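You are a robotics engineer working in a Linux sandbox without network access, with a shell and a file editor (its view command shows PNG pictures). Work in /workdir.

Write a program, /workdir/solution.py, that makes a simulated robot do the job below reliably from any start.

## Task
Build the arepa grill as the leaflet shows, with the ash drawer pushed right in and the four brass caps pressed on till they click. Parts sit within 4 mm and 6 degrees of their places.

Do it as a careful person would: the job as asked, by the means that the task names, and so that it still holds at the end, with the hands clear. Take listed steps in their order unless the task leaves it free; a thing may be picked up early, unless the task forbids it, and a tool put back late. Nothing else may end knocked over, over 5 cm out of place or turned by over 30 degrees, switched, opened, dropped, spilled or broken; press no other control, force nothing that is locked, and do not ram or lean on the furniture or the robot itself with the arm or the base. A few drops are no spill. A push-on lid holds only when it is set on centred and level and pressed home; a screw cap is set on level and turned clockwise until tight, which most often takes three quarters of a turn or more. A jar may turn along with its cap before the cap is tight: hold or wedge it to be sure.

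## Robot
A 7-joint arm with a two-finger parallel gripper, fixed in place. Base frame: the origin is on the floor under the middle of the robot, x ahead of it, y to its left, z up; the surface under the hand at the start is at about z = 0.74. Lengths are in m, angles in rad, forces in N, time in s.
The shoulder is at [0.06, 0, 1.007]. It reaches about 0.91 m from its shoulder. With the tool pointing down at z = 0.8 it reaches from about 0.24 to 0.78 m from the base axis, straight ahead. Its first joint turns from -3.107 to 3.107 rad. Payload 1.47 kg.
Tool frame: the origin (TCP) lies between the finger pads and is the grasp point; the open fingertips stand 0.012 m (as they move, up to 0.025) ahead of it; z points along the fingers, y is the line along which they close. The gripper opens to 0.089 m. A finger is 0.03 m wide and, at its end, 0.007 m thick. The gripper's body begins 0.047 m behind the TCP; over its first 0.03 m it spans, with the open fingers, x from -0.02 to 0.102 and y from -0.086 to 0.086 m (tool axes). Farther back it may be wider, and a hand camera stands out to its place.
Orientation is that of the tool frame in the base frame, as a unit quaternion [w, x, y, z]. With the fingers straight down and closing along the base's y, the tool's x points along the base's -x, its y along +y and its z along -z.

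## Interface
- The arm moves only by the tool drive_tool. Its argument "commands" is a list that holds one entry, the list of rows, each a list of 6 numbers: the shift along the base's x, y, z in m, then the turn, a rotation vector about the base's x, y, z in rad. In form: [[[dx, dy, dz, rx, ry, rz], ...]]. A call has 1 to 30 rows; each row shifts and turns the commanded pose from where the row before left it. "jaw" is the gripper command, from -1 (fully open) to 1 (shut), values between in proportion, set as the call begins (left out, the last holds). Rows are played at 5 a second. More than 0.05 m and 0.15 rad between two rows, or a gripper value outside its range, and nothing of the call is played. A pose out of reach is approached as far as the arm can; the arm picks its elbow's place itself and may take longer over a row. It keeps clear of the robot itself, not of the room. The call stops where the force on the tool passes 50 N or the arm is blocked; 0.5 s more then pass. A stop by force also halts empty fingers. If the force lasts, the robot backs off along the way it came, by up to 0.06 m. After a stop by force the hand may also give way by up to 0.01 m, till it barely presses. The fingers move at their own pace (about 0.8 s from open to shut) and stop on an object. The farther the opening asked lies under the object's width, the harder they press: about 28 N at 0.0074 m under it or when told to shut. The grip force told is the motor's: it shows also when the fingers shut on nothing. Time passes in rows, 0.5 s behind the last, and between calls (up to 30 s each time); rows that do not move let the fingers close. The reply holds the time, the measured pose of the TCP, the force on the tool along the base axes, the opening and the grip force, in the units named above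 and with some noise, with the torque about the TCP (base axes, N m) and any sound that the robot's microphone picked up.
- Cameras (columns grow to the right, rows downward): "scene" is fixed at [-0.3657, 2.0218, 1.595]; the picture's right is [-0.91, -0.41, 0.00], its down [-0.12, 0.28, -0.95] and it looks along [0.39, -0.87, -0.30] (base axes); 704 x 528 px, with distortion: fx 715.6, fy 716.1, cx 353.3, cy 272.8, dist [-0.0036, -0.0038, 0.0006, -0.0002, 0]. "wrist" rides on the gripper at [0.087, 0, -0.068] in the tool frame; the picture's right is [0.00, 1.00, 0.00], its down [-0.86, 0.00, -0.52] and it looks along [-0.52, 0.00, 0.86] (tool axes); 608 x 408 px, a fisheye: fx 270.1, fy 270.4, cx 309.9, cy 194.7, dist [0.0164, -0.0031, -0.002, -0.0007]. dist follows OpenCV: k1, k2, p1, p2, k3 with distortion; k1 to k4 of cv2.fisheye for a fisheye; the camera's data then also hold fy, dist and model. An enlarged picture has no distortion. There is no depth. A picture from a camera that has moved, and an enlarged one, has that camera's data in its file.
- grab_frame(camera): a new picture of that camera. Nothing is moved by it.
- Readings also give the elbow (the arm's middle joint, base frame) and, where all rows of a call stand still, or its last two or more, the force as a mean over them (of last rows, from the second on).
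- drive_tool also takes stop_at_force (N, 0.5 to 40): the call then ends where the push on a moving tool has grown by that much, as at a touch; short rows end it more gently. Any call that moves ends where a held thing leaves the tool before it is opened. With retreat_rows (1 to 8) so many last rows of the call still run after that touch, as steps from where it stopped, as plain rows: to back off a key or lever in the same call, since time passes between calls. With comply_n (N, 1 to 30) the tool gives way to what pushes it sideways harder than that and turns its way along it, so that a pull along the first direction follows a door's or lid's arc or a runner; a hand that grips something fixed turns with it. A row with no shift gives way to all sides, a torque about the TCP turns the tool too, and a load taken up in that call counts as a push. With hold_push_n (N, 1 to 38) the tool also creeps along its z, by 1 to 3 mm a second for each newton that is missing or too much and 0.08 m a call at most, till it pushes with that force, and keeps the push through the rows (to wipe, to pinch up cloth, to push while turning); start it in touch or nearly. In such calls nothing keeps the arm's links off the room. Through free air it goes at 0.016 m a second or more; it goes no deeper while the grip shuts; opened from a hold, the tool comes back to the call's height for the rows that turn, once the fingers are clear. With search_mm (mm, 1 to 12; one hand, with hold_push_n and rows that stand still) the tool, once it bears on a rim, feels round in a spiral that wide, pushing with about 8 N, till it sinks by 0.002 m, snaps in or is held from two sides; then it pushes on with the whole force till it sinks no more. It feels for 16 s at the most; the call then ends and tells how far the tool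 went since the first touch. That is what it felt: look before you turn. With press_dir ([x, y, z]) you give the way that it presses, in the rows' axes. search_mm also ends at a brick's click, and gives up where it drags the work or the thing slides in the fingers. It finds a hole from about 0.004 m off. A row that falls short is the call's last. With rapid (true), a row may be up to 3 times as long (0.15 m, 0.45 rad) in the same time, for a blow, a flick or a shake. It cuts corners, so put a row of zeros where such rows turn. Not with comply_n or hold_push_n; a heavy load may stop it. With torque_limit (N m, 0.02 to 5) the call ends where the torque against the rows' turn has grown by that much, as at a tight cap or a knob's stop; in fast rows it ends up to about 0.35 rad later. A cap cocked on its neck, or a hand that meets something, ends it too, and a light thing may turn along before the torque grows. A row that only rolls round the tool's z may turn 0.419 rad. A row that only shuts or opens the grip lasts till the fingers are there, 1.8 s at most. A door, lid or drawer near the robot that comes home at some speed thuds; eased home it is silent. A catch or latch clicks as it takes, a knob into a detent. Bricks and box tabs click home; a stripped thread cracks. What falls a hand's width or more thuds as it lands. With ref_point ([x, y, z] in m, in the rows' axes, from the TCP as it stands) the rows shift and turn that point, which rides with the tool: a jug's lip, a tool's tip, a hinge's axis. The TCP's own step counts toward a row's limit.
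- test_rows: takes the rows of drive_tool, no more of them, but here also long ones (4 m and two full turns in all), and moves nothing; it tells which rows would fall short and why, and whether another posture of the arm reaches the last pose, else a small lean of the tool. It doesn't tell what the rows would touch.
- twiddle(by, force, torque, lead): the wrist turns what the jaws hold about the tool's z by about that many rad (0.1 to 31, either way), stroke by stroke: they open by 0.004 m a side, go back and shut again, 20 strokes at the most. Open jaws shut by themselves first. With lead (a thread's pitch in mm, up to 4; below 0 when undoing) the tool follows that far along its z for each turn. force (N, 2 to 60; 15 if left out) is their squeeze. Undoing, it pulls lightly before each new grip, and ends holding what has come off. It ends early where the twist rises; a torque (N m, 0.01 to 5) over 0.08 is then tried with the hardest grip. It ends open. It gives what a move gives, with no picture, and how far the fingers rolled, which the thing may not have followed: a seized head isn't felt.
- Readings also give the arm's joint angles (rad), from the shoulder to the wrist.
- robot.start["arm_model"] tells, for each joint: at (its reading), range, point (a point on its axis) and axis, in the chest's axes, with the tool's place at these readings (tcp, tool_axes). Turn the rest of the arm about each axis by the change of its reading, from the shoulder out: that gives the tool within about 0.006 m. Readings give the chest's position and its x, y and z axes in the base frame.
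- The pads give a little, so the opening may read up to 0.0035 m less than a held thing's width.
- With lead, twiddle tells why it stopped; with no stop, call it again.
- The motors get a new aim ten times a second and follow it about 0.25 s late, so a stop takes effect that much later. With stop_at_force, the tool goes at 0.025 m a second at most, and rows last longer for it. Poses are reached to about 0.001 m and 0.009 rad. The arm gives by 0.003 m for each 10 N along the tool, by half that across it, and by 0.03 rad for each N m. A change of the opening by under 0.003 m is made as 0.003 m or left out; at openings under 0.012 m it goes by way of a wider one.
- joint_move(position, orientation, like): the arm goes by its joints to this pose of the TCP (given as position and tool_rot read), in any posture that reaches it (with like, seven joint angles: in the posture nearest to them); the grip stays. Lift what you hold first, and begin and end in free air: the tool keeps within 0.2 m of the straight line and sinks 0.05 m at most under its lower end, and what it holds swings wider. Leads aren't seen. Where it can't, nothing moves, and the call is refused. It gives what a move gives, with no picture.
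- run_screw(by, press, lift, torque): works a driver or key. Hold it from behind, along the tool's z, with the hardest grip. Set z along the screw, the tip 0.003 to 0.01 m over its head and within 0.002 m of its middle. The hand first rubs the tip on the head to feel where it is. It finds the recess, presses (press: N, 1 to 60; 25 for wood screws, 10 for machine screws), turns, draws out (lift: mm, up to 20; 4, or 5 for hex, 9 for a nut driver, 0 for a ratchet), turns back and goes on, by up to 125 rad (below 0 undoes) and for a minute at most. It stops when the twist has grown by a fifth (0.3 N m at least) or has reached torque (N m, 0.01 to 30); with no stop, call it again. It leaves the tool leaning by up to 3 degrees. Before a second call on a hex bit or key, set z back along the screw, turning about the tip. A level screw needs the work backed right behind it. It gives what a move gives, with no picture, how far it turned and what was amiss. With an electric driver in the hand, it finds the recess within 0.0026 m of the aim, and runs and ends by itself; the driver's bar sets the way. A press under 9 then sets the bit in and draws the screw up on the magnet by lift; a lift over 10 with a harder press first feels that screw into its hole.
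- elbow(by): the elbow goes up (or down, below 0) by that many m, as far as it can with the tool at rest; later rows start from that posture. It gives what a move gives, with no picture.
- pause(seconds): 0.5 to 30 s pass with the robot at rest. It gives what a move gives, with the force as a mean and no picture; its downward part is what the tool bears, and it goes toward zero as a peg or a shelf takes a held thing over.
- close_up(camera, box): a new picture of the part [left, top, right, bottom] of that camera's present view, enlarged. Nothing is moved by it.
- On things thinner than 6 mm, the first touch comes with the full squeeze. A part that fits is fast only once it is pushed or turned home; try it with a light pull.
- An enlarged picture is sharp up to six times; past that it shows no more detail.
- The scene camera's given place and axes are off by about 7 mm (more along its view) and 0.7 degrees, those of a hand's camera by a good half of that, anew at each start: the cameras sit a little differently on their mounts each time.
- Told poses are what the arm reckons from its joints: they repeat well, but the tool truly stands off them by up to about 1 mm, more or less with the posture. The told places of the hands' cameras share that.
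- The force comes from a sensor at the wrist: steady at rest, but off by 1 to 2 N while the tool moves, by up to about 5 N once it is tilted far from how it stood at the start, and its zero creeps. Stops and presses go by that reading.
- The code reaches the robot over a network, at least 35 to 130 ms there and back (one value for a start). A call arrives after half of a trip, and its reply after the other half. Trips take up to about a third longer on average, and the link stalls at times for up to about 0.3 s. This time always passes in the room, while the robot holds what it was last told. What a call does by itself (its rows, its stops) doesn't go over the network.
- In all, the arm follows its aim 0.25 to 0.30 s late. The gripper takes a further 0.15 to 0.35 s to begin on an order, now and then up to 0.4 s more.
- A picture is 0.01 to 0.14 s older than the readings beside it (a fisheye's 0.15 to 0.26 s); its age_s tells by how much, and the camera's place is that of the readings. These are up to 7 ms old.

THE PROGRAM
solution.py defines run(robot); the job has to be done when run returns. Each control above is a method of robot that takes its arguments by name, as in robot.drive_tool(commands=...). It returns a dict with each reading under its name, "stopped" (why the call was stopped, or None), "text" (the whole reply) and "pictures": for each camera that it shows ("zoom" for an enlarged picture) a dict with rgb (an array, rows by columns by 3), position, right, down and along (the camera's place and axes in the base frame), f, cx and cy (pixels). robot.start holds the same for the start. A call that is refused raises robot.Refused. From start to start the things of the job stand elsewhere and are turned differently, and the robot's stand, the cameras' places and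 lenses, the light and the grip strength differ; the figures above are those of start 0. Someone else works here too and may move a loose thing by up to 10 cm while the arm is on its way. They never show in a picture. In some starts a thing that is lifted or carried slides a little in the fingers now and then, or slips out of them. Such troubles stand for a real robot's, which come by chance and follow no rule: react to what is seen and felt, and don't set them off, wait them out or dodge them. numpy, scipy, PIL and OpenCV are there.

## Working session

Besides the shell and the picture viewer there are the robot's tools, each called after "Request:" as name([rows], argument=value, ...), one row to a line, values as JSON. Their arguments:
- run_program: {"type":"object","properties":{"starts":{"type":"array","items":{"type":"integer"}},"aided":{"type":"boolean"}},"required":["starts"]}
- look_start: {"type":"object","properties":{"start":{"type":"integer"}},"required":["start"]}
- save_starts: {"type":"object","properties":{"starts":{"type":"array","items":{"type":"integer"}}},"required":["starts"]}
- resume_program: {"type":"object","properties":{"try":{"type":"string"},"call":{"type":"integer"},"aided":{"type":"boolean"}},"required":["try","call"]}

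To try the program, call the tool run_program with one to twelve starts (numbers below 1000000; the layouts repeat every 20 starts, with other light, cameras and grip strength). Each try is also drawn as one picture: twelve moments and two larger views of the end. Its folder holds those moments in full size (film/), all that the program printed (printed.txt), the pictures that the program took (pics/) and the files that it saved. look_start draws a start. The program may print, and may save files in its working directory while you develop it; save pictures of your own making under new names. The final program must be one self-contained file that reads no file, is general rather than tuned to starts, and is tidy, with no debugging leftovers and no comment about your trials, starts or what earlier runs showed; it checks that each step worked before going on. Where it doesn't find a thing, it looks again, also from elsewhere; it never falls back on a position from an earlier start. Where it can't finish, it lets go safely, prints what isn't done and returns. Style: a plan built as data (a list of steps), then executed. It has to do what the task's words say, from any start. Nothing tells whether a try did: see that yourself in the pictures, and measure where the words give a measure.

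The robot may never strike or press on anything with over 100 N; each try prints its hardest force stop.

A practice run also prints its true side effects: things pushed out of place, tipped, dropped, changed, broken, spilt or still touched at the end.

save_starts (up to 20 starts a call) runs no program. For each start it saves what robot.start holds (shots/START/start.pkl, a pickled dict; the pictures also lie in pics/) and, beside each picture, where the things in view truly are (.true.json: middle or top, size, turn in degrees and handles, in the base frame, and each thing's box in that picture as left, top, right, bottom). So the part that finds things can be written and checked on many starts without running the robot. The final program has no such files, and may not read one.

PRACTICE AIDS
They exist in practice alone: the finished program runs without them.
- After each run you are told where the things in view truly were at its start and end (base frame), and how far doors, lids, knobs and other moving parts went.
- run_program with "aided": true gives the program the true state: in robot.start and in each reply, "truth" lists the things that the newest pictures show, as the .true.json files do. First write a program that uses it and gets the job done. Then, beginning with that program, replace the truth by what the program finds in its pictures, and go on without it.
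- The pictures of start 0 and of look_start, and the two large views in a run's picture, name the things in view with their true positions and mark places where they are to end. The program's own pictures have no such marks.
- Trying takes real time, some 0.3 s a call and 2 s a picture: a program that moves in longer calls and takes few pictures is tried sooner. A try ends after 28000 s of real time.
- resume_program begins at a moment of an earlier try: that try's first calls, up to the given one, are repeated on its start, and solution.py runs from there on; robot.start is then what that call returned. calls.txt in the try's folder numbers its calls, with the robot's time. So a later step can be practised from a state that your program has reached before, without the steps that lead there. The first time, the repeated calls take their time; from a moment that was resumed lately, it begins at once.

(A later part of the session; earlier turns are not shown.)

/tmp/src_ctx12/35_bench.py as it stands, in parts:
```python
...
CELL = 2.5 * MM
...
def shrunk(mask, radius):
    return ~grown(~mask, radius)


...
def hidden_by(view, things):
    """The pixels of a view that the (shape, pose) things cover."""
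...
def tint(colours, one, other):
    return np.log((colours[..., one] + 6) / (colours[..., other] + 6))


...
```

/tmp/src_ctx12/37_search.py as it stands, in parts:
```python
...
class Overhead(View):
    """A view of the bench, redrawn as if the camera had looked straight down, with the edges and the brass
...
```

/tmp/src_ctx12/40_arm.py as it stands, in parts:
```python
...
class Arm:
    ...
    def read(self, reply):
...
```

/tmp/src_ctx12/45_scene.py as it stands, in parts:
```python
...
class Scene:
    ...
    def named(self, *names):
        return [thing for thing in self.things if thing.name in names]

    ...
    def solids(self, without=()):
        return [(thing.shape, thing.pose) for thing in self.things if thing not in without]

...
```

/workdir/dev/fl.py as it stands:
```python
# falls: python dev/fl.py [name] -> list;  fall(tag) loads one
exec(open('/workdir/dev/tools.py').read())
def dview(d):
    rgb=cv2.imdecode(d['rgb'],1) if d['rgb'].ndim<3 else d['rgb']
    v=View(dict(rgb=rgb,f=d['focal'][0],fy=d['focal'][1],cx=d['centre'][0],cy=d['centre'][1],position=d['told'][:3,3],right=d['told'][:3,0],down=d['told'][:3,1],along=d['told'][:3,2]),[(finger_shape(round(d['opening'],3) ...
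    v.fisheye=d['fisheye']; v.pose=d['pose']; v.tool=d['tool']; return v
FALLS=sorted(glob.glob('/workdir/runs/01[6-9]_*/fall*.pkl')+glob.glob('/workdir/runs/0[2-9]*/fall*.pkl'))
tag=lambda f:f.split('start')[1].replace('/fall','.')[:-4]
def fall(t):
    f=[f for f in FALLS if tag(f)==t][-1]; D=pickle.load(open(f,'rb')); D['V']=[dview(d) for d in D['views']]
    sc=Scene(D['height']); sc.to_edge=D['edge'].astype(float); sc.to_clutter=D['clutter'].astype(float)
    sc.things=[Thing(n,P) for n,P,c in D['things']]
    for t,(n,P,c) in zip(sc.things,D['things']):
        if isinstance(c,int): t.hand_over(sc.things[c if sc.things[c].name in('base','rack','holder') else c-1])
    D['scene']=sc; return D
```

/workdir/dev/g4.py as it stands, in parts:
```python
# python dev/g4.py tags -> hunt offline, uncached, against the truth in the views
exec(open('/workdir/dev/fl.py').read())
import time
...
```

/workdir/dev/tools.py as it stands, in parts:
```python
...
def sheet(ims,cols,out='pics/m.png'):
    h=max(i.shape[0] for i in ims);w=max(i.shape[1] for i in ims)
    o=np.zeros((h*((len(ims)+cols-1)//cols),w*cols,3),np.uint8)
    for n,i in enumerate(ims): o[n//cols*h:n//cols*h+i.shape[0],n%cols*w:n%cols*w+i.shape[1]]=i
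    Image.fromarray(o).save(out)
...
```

```bash
cd /workdir; for d in runs/020_*; do echo "## $d"; grep -E 'HARNESS|TRUE|SQUARE|Not done|^(side|end) panel|^post|^base' $d/printed.txt | cut -c1-110; done; ls runs/020_*/fall*
```

```text
## runs/020_start120
post 4 of 4: the post did not go down
  HARNESS drop side panel row 13/15 at [627 -11 204] w3
  TRUE {'centre': [0.579, 0.044, 0.759], 'yaw': -113.0, 'tilt': 90}
  HARNESS drop side panel row 7/16 at [594 179 195] w3
  TRUE {'centre': [0.594, 0.204, 0.801], 'yaw': -103.0, 'tilt': 31}
## runs/020_start121
base: the fingers did not close on the part
post 3 of 4: the arm was stopped on its way
  HARNESS drop side panel row 1/37 at [689 210 119] w3
  TRUE {'centre': [0.692, 0.211, 0.797], 'yaw': -90.0, 'tilt': 3}
## runs/020_start122
post 2 of 4: the post did not go down
post 2 of 4: the post did not go down
  HARNESS error 0.008
end panel 1 of 2: the end panel did not go down
  SQUARE UP c268
end panel 1 of 2: the end panel did not go down
  SQUARE UP c279
  HARNESS drop end panel row 14/18 at [599 -137 204] w3
  TRUE {'centre': [0.583, -0.143, 0.766], 'yaw': 162.0, 'tilt': 89}
## runs/020_start123
  HARNESS drop side panel row 8/36 at [645 191 204] w3
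  TRUE {'centre': [0.735, 0.189, 0.757], 'yaw': -106.0, 'tilt': 110}
  HARNESS drop end panel row 1/18 at [532 259 95] w3
  TRUE {'centre': [0.532, 0.259, 0.797], 'yaw': -90.0, 'tilt': 3}
## runs/020_start124
  HARNESS error -0.008
side panel 1 of 2: the side panel did not go down
  SQUARE UP c180
side panel 1 of 2: the side panel is not seen in its place
  HARNESS drop side panel row 1/36 at [638 261 119] w3
  TRUE {'centre': [0.642, 0.255, 0.797], 'yaw': -90.0, 'tilt': 3}
## runs/020_start125
base: the base did not follow
  HARNESS drop side panel row 16/37 at [607 87 171] w3
  TRUE {'centre': [0.659, 0.078, 0.775], 'yaw': 170.0, 'tilt': 59}
## runs/020_start126
  HARNESS drop side panel row 5/31 at [575 274 167] w3
  TRUE {'centre': [0.591, 0.285, 0.769], 'yaw': -90.0, 'tilt': 90}
  HARNESS drop end panel row 15/17 at [525 -59 205] w3
  TRUE {'centre': [0.528, -0.041, 0.799], 'yaw': -129.0, 'tilt': 4}
## runs/020_start127
  HARNESS drop side panel row 18/39 at [641 34 202] w3
  TRUE {'centre': [0.688, 0.03, 0.78], 'yaw': 164.0, 'tilt': 51}
## runs/020_start128
  HARNESS error 0.008
side panel 1 of 2: the side panel did not go down
  SQUARE UP c261
side panel 1 of 2: the side panel is not seen in the fingers
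  SQUARE UP c268
side panel 1 of 2: the side panel is not seen in the fingers
  SQUARE UP c275
side panel 1 of 2: the side panel is not seen in the fingers
  SQUARE UP c282
side panel 1 of 2: the side panel is not seen in the fingers
Not done: side panel 1 of 2, side panel 2 of 2, end panel 1 of 2, end panel 2 of 2
## runs/020_start129
  HARNESS error 0.008
side panel 1 of 2: the side panel did not go down
  SQUARE UP c292
side panel 1 of 2: the side panel is not seen in its place
side panel 1 of 2: the side panel was not found
side panel 1 of 2: the side panel was not found
side panel 1 of 2: the side panel was not found
side panel 1 of 2: the side panel was not found
Not done: side panel 1 of 2, side panel 2 of 2, end panel 1 of 2, end panel 2 of 2
## runs/020_start130
  HARNESS drop side panel row 6/16 at [620 224 135] w3
  TRUE {'centre': [0.606, 0.291, 0.791], 'yaw': -95.0, 'tilt': 29}
## runs/020_start133
base: the fingers did not close on the part
  HARNESS error 0.008
side panel 2 of 2: the side panel slipped out of the fingers
side panel 2 of 2: there is no grip for the side panel
side panel 2 of 2: there is no grip for the side panel
side panel 2 of 2: there is no grip for the side panel
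side panel 2 of 2: there is no grip for the side panel
Not done: side panel 2 of 2, end panel 1 of 2, end panel 2 of 2
runs/020_start120/fall0196.pkl
runs/020_start120/fall0219.pkl
runs/020_start121/fall0073.pkl
runs/020_start121/fall0220.pkl
runs/020_start121/fall0284.pkl
runs/020_start122/fall0160.pkl
runs/020_start122/fall0306.pkl
runs/020_start123/fall0171.pkl
runs/020_start123/fall0195.pkl
runs/020_start124/fall0200.pkl
runs/020_start124/fall0222.pkl
runs/020_start125/fall0267.pkl
runs/020_start126/fall0224.pkl
runs/020_start126/fall0280.pkl
runs/020_start127/fall0186.pkl
runs/020_start129/fall0310.pkl
runs/020_start129/fall0418.pkl
runs/020_start129/fall0520.pkl
runs/020_start129/fall0616.pkl
runs/020_start130/fall0217.pkl
runs/020_start133/fall0070.pkl
runs/020_start133/fall0287.pkl
```

```bash
cd /workdir; cat dev/p.sh; dev/p.sh 020_start122 'HARNESS error' 32 170; echo; dev/p.sh 020_start124 'HARNESS error' 18 170; echo;  dev/p.sh 020_start128 'HARNESS error' 16 170; echo;  dev/p.sh 020_start129 'HARNESS error' 18 170; echo;  dev/p.sh 020_start133 'HARNESS error' 10 170
```

```text
#!/bin/sh
# dev/p.sh RUN_START 'from pattern' nlines
f=/workdir/runs/$1*/printed.txt; n=$(grep -n -m1 "$2" $f | cut -d: -f1); tail -n +$n $f | grep -v SOUND | head -${3:-30} | sed 's/  */ /g; s/ cpu[0-9]* real.*//' | cut -c1-${4:-170}
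 HARNESS error 0.008
 s60 c263 end panel (held) sup 0.93/101 d[0.1 0.9 -0.0][0.4 -0.0 -0.3] vs truth [0.2 -0.5 0.7] yaw 0.2 tilt 0 slid [0.0 0.1 0.6]
 s61 c263 base sup 0.74/585 d[-0.4 0.6 -0.0][0.0 0.0 0.0] vs truth [0.5 0.1 4.1] yaw 0.0 tilt 0
 c267 t536 at [535.2 24.4 954.5] F[0.0 0.4 -2.8] w2.7 touch 
end panel 1 of 2: the end panel did not go down
 SQUARE UP c268
 c272 t550 at [390.3 -110.0 834.6] F[0.1 0.4 -2.5] w2.7 touch 
== end panel 1 of 2 c273 t553
 s62 c275 end panel (held) sup 0.71>0.83>0.90/104 d[2.8 1.0 -7.6][0.4 1.3 -0.0] vs truth [4.8 0.7 -0.6] yaw -0.1 tilt 5 slid [-0.9 -0.1 -0.4]
 s63 c275 base sup 0.76/591 d[0.2 0.1 -0.0][0.0 0.0 -0.0] vs truth [0.6 -0.1 4.1] yaw -0.0 tilt 0
 c278 t564 at [540.0 25.3 945.6] F[0.4 0.2 -2.7] w2.7 touch 
end panel 1 of 2: the end panel did not go down
 SQUARE UP c279
 c283 t578 at [371.5 -110.3 838.2] F[0.2 0.5 -2.9] w2.7 touch 
== end panel 1 of 2 c284 t580
 s64 c286 end panel (held) sup 0.60>0.73>0.73>0.95/88 d[5.3 1.0 -10.7][0.4 -9.9 -0.2] vs truth [0.4 -1.1 0.2] yaw -0.0 tilt 13 slid [-3.6 -0.5 0.2]
 s65 c286 base sup 0.76/577 d[0.1 -0.1 -0.0][0.0 0.0 0.0] vs truth [0.6 -0.2 4.1] yaw -0.0 tilt 0
 c289 t594 at [537.1 24.6 864.2] F[0.8 0.8 -1.8] w2.7 touch 
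 let go at [-105.3 0.6 37.4] F[0.8 0.8 -1.8] w2.7
 s66 c295 end panel sup 0.92/158 d[-2.5 0.3 0.6][0.0 0.5 0.3] vs truth [-0.9 -0.7 0.7] yaw 0.3 tilt 0
== end panel 2 of 2 c295 t602
 take end panel [534.8 214.5 750.1] cost 0.0 lean 0 w 3 stretch 0.452 roll -66
 s67 c297 end panel sup 0.94/182 d[0.7 0.2 0.2][-0.8 -0.4 0.1] vs truth [-0.1 -0.1 0.3] yaw 0.4 tilt 1
 HARNESS drop end panel row 14/18 at [599 -137 204] w3
 TRUE {'centre': [0.583, -0.143, 0.766], 'yaw': 162.0, 'tilt': 89}
 END c319 t643
 .

 HARNESS error -0.008
 s45 c175 side panel (held) sup 0.80/98 d[-1.7 0.2 0.1][0.2 0.3 -0.2] vs truth [-0.4 0.1 -0.3] yaw 0.4 tilt 0 slid [-1.2 -0.2 -0.2]
 s46 c175 base sup 0.82/474 d[0.8 0.6 0.0][0.0 0.0 -0.1] vs truth [-0.3 -0.5 3.7] yaw 0.4 tilt 0
 c179 t338 at [635.2 -3.8 888.0] F[-0.7 2.9 -0.5] w2.8 touch 
side panel 1 of 2: the side panel did not go down
 SQUARE UP c180
 c184 t351 at [390.9 -130.9 875.4] F[-0.2 -0.1 -2.2] w2.8 touch 
== side panel 1 of 2 c185 t354
 s47 c187 side panel (held) sup 0.47>0.46>0.47>0.49/76 d[0.9 -2.3 -0.3][1.5 0.2 1.3] vs truth [1.6 9.1 -53.2] yaw -1.0 tilt 45 slid [9.4 -0.3 -4.6]
 s48 c187 base sup 0.66>0.66/569 d[-0.0 0.3 0.0][0.0 0.0 -0.1] vs truth [-0.1 -0.3 3.7] yaw 0.3 tilt 0
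 let go at [0.6 69.9 27.1] F[0.0 0.0 -3.8] w2.8
 s49 c197 side panel sup 0.40>0.41/182 UNSEEN d[0.3 -2.6 0.8][-0.3 0.5 0.2] vs truth [-76.8 -15.3 80.5] yaw 11.5 tilt 90
 s50 c200 base sup 0.73/1002 d[-0.4 0.6 0.0][0.0 0.0 0.1] vs truth [-0.5 0.3 3.7] yaw 0.4 tilt 0
side panel 1 of 2: the side panel is not seen in its place
 HUNT side panel c200 t382 from [632 3 821]
 views 3: 0.87 [707 17 1] t90 | 0.62 [702 46 1] t90 | 0.59 [697 76 1] t90
 views 6: 0.80 [706 17 1] t90 | 0.58 [701 46 2] t90
 vs truth [-0.7 0.6 0.2] tilt 90

 HARNESS error 0.008
 s68 c258 side panel (held) sup 0.82/104 d[-0.9 -0.5 -1.3][0.0 -0.1 0.4] vs truth [0.9 2.7 -2.3] yaw -0.4 tilt 0 slid [1.5 0.7 -3.6]
 s69 c258 base sup 0.83/523 d[-0.4 -0.2 0.0][0.0 0.0 -0.0] vs truth [1.0 2.2 2.5] yaw -0.5 tilt 0
 c260 t489 at [626.6 -108.0 884.5] F[0.4 -3.3 -0.8] w2.7 touch 
side panel 1 of 2: the side panel did not go down
 SQUARE UP c261
 c265 t502 at [390.4 -129.5 873.2] F[-0.4 -0.5 -3.6] w2.7 touch 
== side panel 1 of 2 c266 t505
 s70 c268 side panel (held) sup 0.38>0.40>0.39>0.40/101 UNSEEN d[1.0 -1.1 2.2][0.6 -0.8 1.2] vs truth [3.9 -9.0 -58.1] yaw -0.7 tilt 44 slid [-8.9 0.7 -8.0]
side panel 1 of 2: the side panel is not seen in the fingers
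 SQUARE UP c268
 c272 t518 at [390.3 -130.2 872.7] F[0.2 -0.3 -2.3] w2.7 touch 
== side panel 1 of 2 c273 t520
 s71 c275 side panel (held) sup 0.41>0.47>0.43>0.48/113 UNSEEN d[3.4 -0.1 -7.6][-0.3 -6.6 -0.2] vs truth [1.3 -1.6 -47.5] yaw 0.3 tilt 45 slid [-8.5 1.2 -8.2]
side panel 1 of 2: the side panel is not seen in the fingers
 SQUARE UP c275

 HARNESS error 0.008
 s68 c287 side panel (held) sup 0.77/91 d[-0.3 -0.0 -0.3][0.1 0.1 0.0] vs truth [-0.9 -1.3 0.0] yaw 0.2 tilt 0 slid [1.3 0.3 0.3]
 s69 c287 base sup 0.84/445 d[-0.1 -0.5 0.0][0.0 0.0 0.1] vs truth [-0.4 -0.7 4.1] yaw 0.1 tilt 0
 c291 t561 at [647.9 -19.7 910.2] F[-0.4 1.3 -1.0] w3.2 touch 
side panel 1 of 2: the side panel did not go down
 SQUARE UP c292
 c296 t574 at [730.6 -90.4 866.6] F[-0.3 -0.5 -1.9] w2.8 touch 
== side panel 1 of 2 c297 t577
 s70 c299 side panel (held) sup 0.59>0.55>0.56>0.57/72 d[0.5 1.1 0.2][-0.5 -0.1 1.2] vs truth [4.2 8.2 -42.0] yaw -1.1 tilt 32 slid [-4.8 0.3 -10.7]
 s71 c299 base sup 0.83/448 d[-0.1 0.1 0.0][0.0 0.0 0.0] vs truth [-0.3 -0.6 4.1] yaw 0.1 tilt 0
 c302 t588 at [650.0 -15.9 907.3] F[0.5 0.0 -2.7] w2.8 touch 
 let go at [-0.1 70.4 40.5] F[0.5 0.0 -2.7] w2.8
 s72 c307 side panel sup 0.43>0.56/84 d[-0.3 6.3 3.2][-5.2 -1.5 0.2] vs truth [-10.2 8.6 -26.9] yaw 0.3 tilt 42
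 s73 c310 base sup 0.70>0.69/1006 d[-0.4 -0.3 0.0][0.0 0.0 -0.1] vs truth [-0.7 -0.9 4.1] yaw -0.1 tilt 0
side panel 1 of 2: the side panel is not seen in its place
 HUNT side panel c310 t601 from [639 -16 824]
 unfold c310
 unfold c396

 HARNESS error 0.008
 s70 c283 side panel (held) sup 0.49>0.49>0.83/232 d[6.1 0.2 -1.5][0.2 -3.1 -0.1] vs truth [-0.4 0.3 0.1] yaw -0.3 tilt 3 slid [3.4 0.2 0.6]
 s71 c283 base sup 0.72>0.72/818 d[-0.1 -0.0 0.0][0.0 0.0 -0.1] vs truth [-0.8 0.3 3.8] yaw 0.3 tilt 0
 c286 t534 at [512.4 -4.4 949.8] F[1.2 0.6 -1.3] w0.0 stopped in row 9: the held thing left the tool; the commanded pose is now the measured one 
side panel 2 of 2: the side panel slipped out of the fingers
 c287 t535 at [512.4 -4.6 950.1] F[1.1 0.7 -1.1] w22.8 None {'heard': 'thud'} 
 new keys {'heard': 'thud'}
 HUNT side panel c287 t535 from [531 -5 890]
 unfold c302
 views 3: 0.25 [586 -145 179] t35 | 0.24* [532 -6 149] t1 | 0.24* [530 -4 81] t0
```

```bash
cd /workdir; cat dev/tools.py | head -40; cat > dev/k1.py <<'EOF'
# python dev/k1.py view tags -> sheet of raw views
exec(open('/workdir/dev/fl.py').read())
n=int(sys.argv[1]); ims=[]
for t in sys.argv[2:]:
    D=fall(t); v=D['V'][n]; im=v.rgb.copy(); im=cv2.resize(im,None,fx=400/max(im.shape),fy=400/max(im.shape),interpolation=cv2.INTER_AREA)
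    o=np.zeros((400,400,3),np.uint8); o[:im.shape[0],:im.shape[1]]=im; cv2.putText(o,t,(5,18),0,.6,(255,255,0),2); ims.append(o)
while len(ims)%4: ims.append(ims[0]*0)
cv2.imwrite('/workdir/pics/m.png',np.vstack([np.hstack(ims[i:i+4]) for i in range(0,len(ims),4)])[...,::-1])
EOF
python dev/k1.py 4 120.0196 120.0219 122.0306 123.0171 125.0267 126.0224 126.0280 127.0186 130.0217 124.0200 121.0284 123.0195
```

```text
import glob,json,pickle,sys
from PIL import Image
for _f in sorted(glob.glob('/workdir/src/*.py')): exec(open(_f).read())
np.set_printoptions(precision=4,suppress=True,linewidth=160)
NOM=shift(0.0868,0,-0.0671); NOM[:3,:3]=np.array([[0,1,0],[-.8561,0,-.5169],[-.5169,0,.8561]]).T
def load(png,opening=0.0888,err=np.eye(4)):
    p=json.load(open(png[:-4]+'.json')); p['rgb']=np.array(Image.open(png).convert('RGB'))
    v=View(p,[],err); v.tool=v.told@inv(NOM); v.hand=[(finger_shape(round(opening,3)),v.tool)]; return v
def V(p,T,o,err=np.eye(4)):
    v=View(p,[(finger_shape(round(o,3)),T)],err); v.tool=T; return v
def draw(view,things,others=(),k=1.5,crop=None):
    im=(255*(view.rgb/255.)**0.7).astype(np.uint8); im=cv2.resize(im,None,fx=k,fy=k,interpolation=cv2.INTER_CUBIC)
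    for i,(s,p) in enumerate(things):
        t=Trace(view,s,p,list(others)+[x for j,x in enumerate(things) if j!=i])
        if not len(t.local): continue
        sure,place=t.scan(5); b=(sure*(np.abs(place)<1.5)).max(axis=1)
        for u,bb,tg in zip(t.pixels,b,t.tangent):
            a=((u+.5)*k-.5)
            cv2.line(im,tuple(np.rint((a-tg*1.5)*16).astype(int)),tuple(np.rint((a+tg*1.5)*16).astype(int)),(0,255,0) if bb>.25 else (255,0,0),1,cv2.LINE_AA,4)
    return im
def sheet(ims,cols,out='pics/m.png'):
    h=max(i.shape[0] for i in ims);w=max(i.shape[1] for i in ims)
    o=np.zeros((h*((len(ims)+cols-1)//cols),w*cols,3),np.uint8)
    for n,i in enumerate(ims): o[n//cols*h:n//cols*h+i.shape[0],n%cols*w:n%cols*w+i.shape[1]]=i
    Image.fromarray(o).save(out)
def pfit(build,dims,free,poses,views,pspread,err=np.eye(4),espread=np.zeros(6),perview=np.zeros(6),blurs=(4,4,3,3,2,2,1.5,1,1,.8),others=(),which=None):
    """parametric fit. poses: list of object poses; which: list of (view idx,pose idx)"""
    dims=dict(dims); poses=[p.copy() for p in poses]; pv=np.zeros((len(views),6))
    which=which or [(i,j) for i in range(len(views)) for j in range(len(poses))]
    for blur in blurs:
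        sh=Shape(build(**dims))
        for v,d in zip(views,pv): v.pose=v.told@err@twist(d)
        tr=[(i,j,Trace(views[i],sh,poses[j],list(others)+[(sh,p) for jj,p in enumerate(poses) if jj!=j and (i,jj) in which])) for i,j in which]
        tr=[x for x in tr if len(x[2].local)]
        sp=np.r_[np.ones(len(free))*2,np.tile(pspread,len(poses)),espread,np.tile(perview,len(views))]
        a=len(free);b=a+6*len(poses)
        def off(x):
            d=dict(dims)
            for n,v in zip(free,x): d[n]+=v
            C=np.vstack(build(**d))*MM; o=[]
```

View /workdir/pics/m.png

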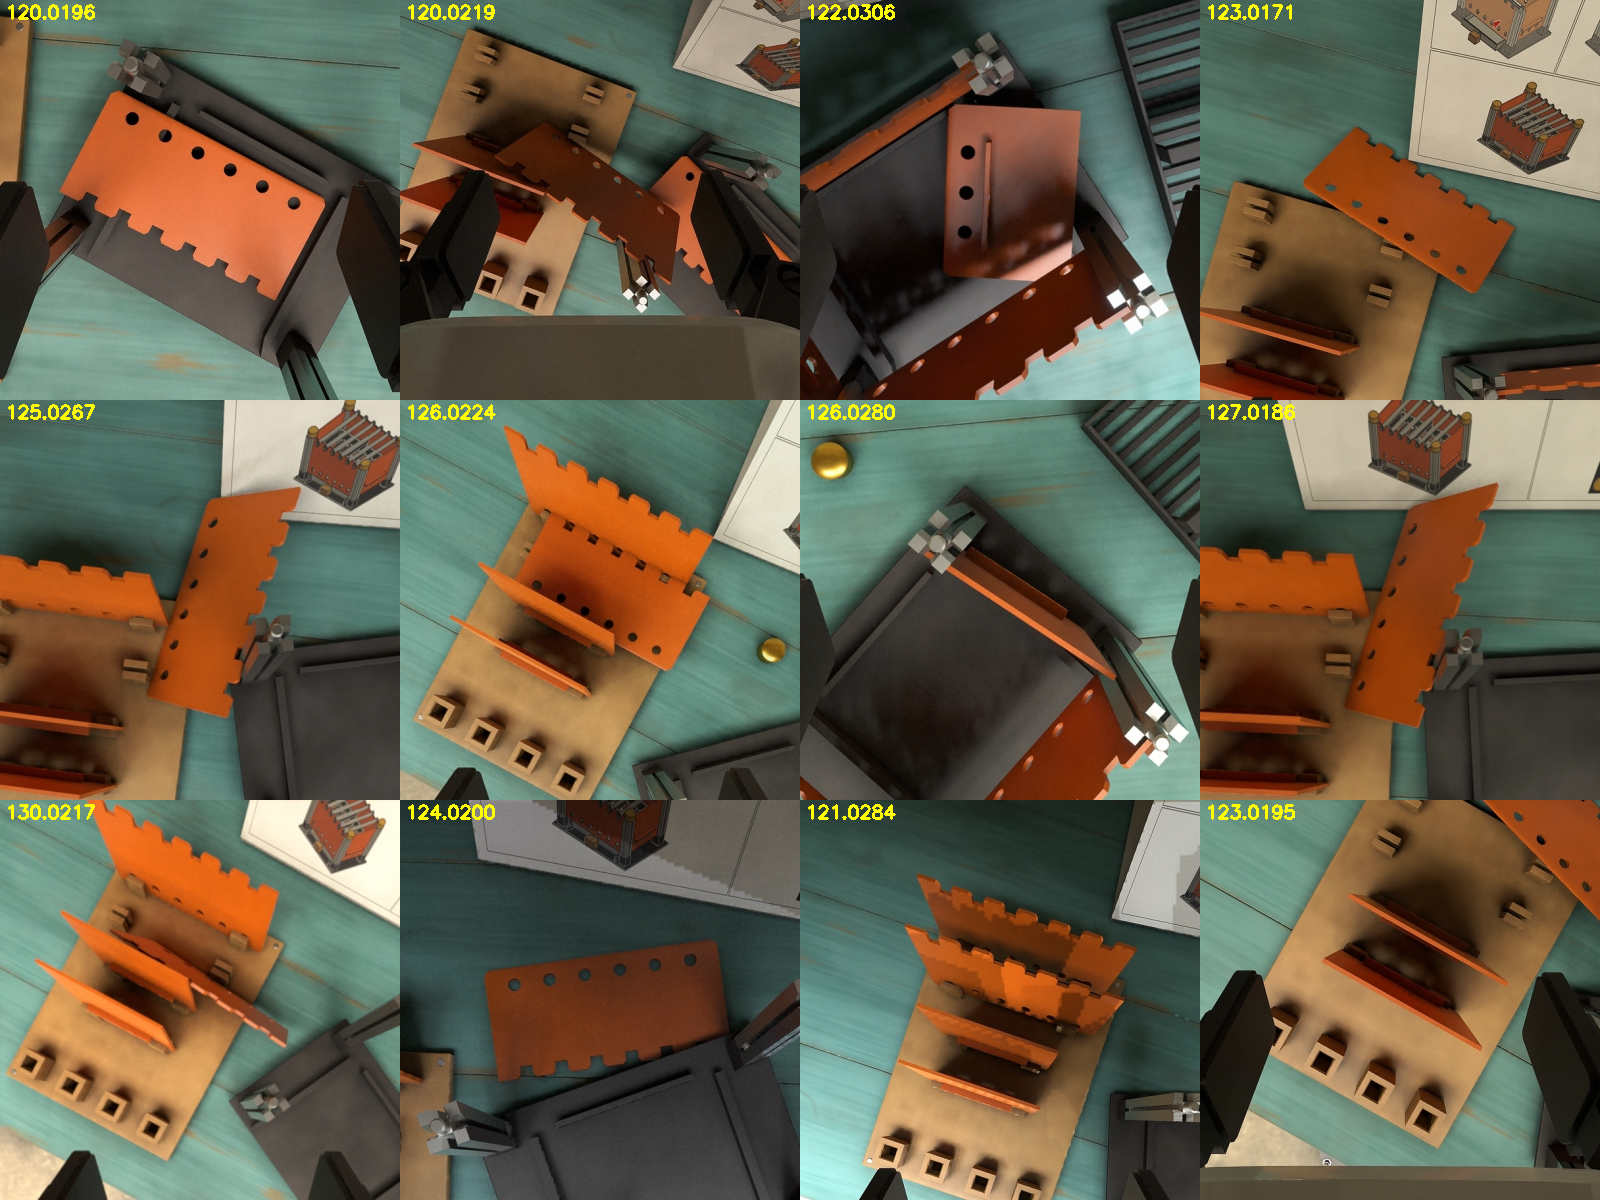

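```bash
cd /workdir
cat > dev/k2.py <<'EOF'
exec(open('/workdir/dev/fl.py').read())
n=int(sys.argv[1]); ims=[]
for t in sys.argv[2:]:
    D=fall(t); sc=D['scene']; o=Overhead(D['V'][n],sc,sc.solids()); c=cv2.GaussianBlur(o.rgb.astype(np.float32),(0,0),1); r=tint(c,0,1)
    rack=hidden_by(o,[(t_.shape,t_.pose) for t_ in sc.named('rack')])&~hidden_by(o,[(t_.shape,t_.pose) for t_ in sc.named('side panel','end panel','post')])&o.seen
    pan=shrunk(hidden_by(o,[(t_.shape,t_.pose) for t_ in sc.named('side panel','end panel')]),2*CELL)&o.seen
    print(t,'paint',np.percentile(r[o.seen],10).round(2),'rack',np.percentile(r[rack],[25,50,75,90]).round(2) if rack.any() else '', 'panel',np.percentile(r[pan],[5,25,50,75]).round(2) if pan.any() else '')
    im=cv2.applyColorMap(np.clip(r/1.0*255,0,255).astype(np.uint8),cv2.COLORMAP_TURBO)[...,::-1]*o.seen[...,None]; im=cv2.resize(im[50:550,50:550],(320,320)); cv2.putText(im,t,(5,18),0,.6,(255,255,255),2); ims.append(im)
sheet(ims,4)
EOF
python dev/k2.py 1 120.0196 120.0219 122.0306 123.0171 125.0267 126.0224 126.0280 106.0264 130.0217 124.0200 121.0284 129.0310
```

```text
120.0196 paint -0.3 rack [0.38 0.46 0.6  0.91] panel [0.67 1.09 1.22 1.38]
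120.0219 paint -0.31 rack [0.3  0.35 0.46 0.77] panel [0.55 0.76 0.86 1.13]
122.0306 paint -0.37 rack [0.24 0.26 0.27 0.28] panel [0.36 0.78 1.04 1.13]
123.0171 paint -0.33 rack [0.29 0.34 0.37 0.49] panel [0.52 0.69 0.74 0.77]
125.0267 paint -0.37 rack [0.25 0.34 0.54 0.79] panel [0.43 0.71 1.21 1.3 ]
126.0224 paint -0.36 rack [0.27 0.59 0.8  0.94] panel [0.7  1.11 1.18 1.25]
126.0280 paint -0.36 rack [0.28 0.37 0.73 0.75] panel [0.09 0.77 0.96 1.01]
106.0264 paint -0.33 rack [0.28 0.31 0.32 0.34] panel [0.11 0.71 1.07 1.13]
130.0217 paint -0.3 rack [0.32 0.36 0.47 0.72] panel [0.47 0.67 0.78 0.8 ]
124.0200 paint -0.37 rack [0.27 0.38 0.56 0.79] panel [0.27 0.54 0.73 0.96]
121.0284 paint -0.36 rack [0.28 0.31 0.59 0.77] panel [0.61 0.69 0.73 0.77]
129.0310 paint -0.34 rack [0.32 0.41 0.57 0.8 ] panel [0.57 0.69 1.04 1.15]
```

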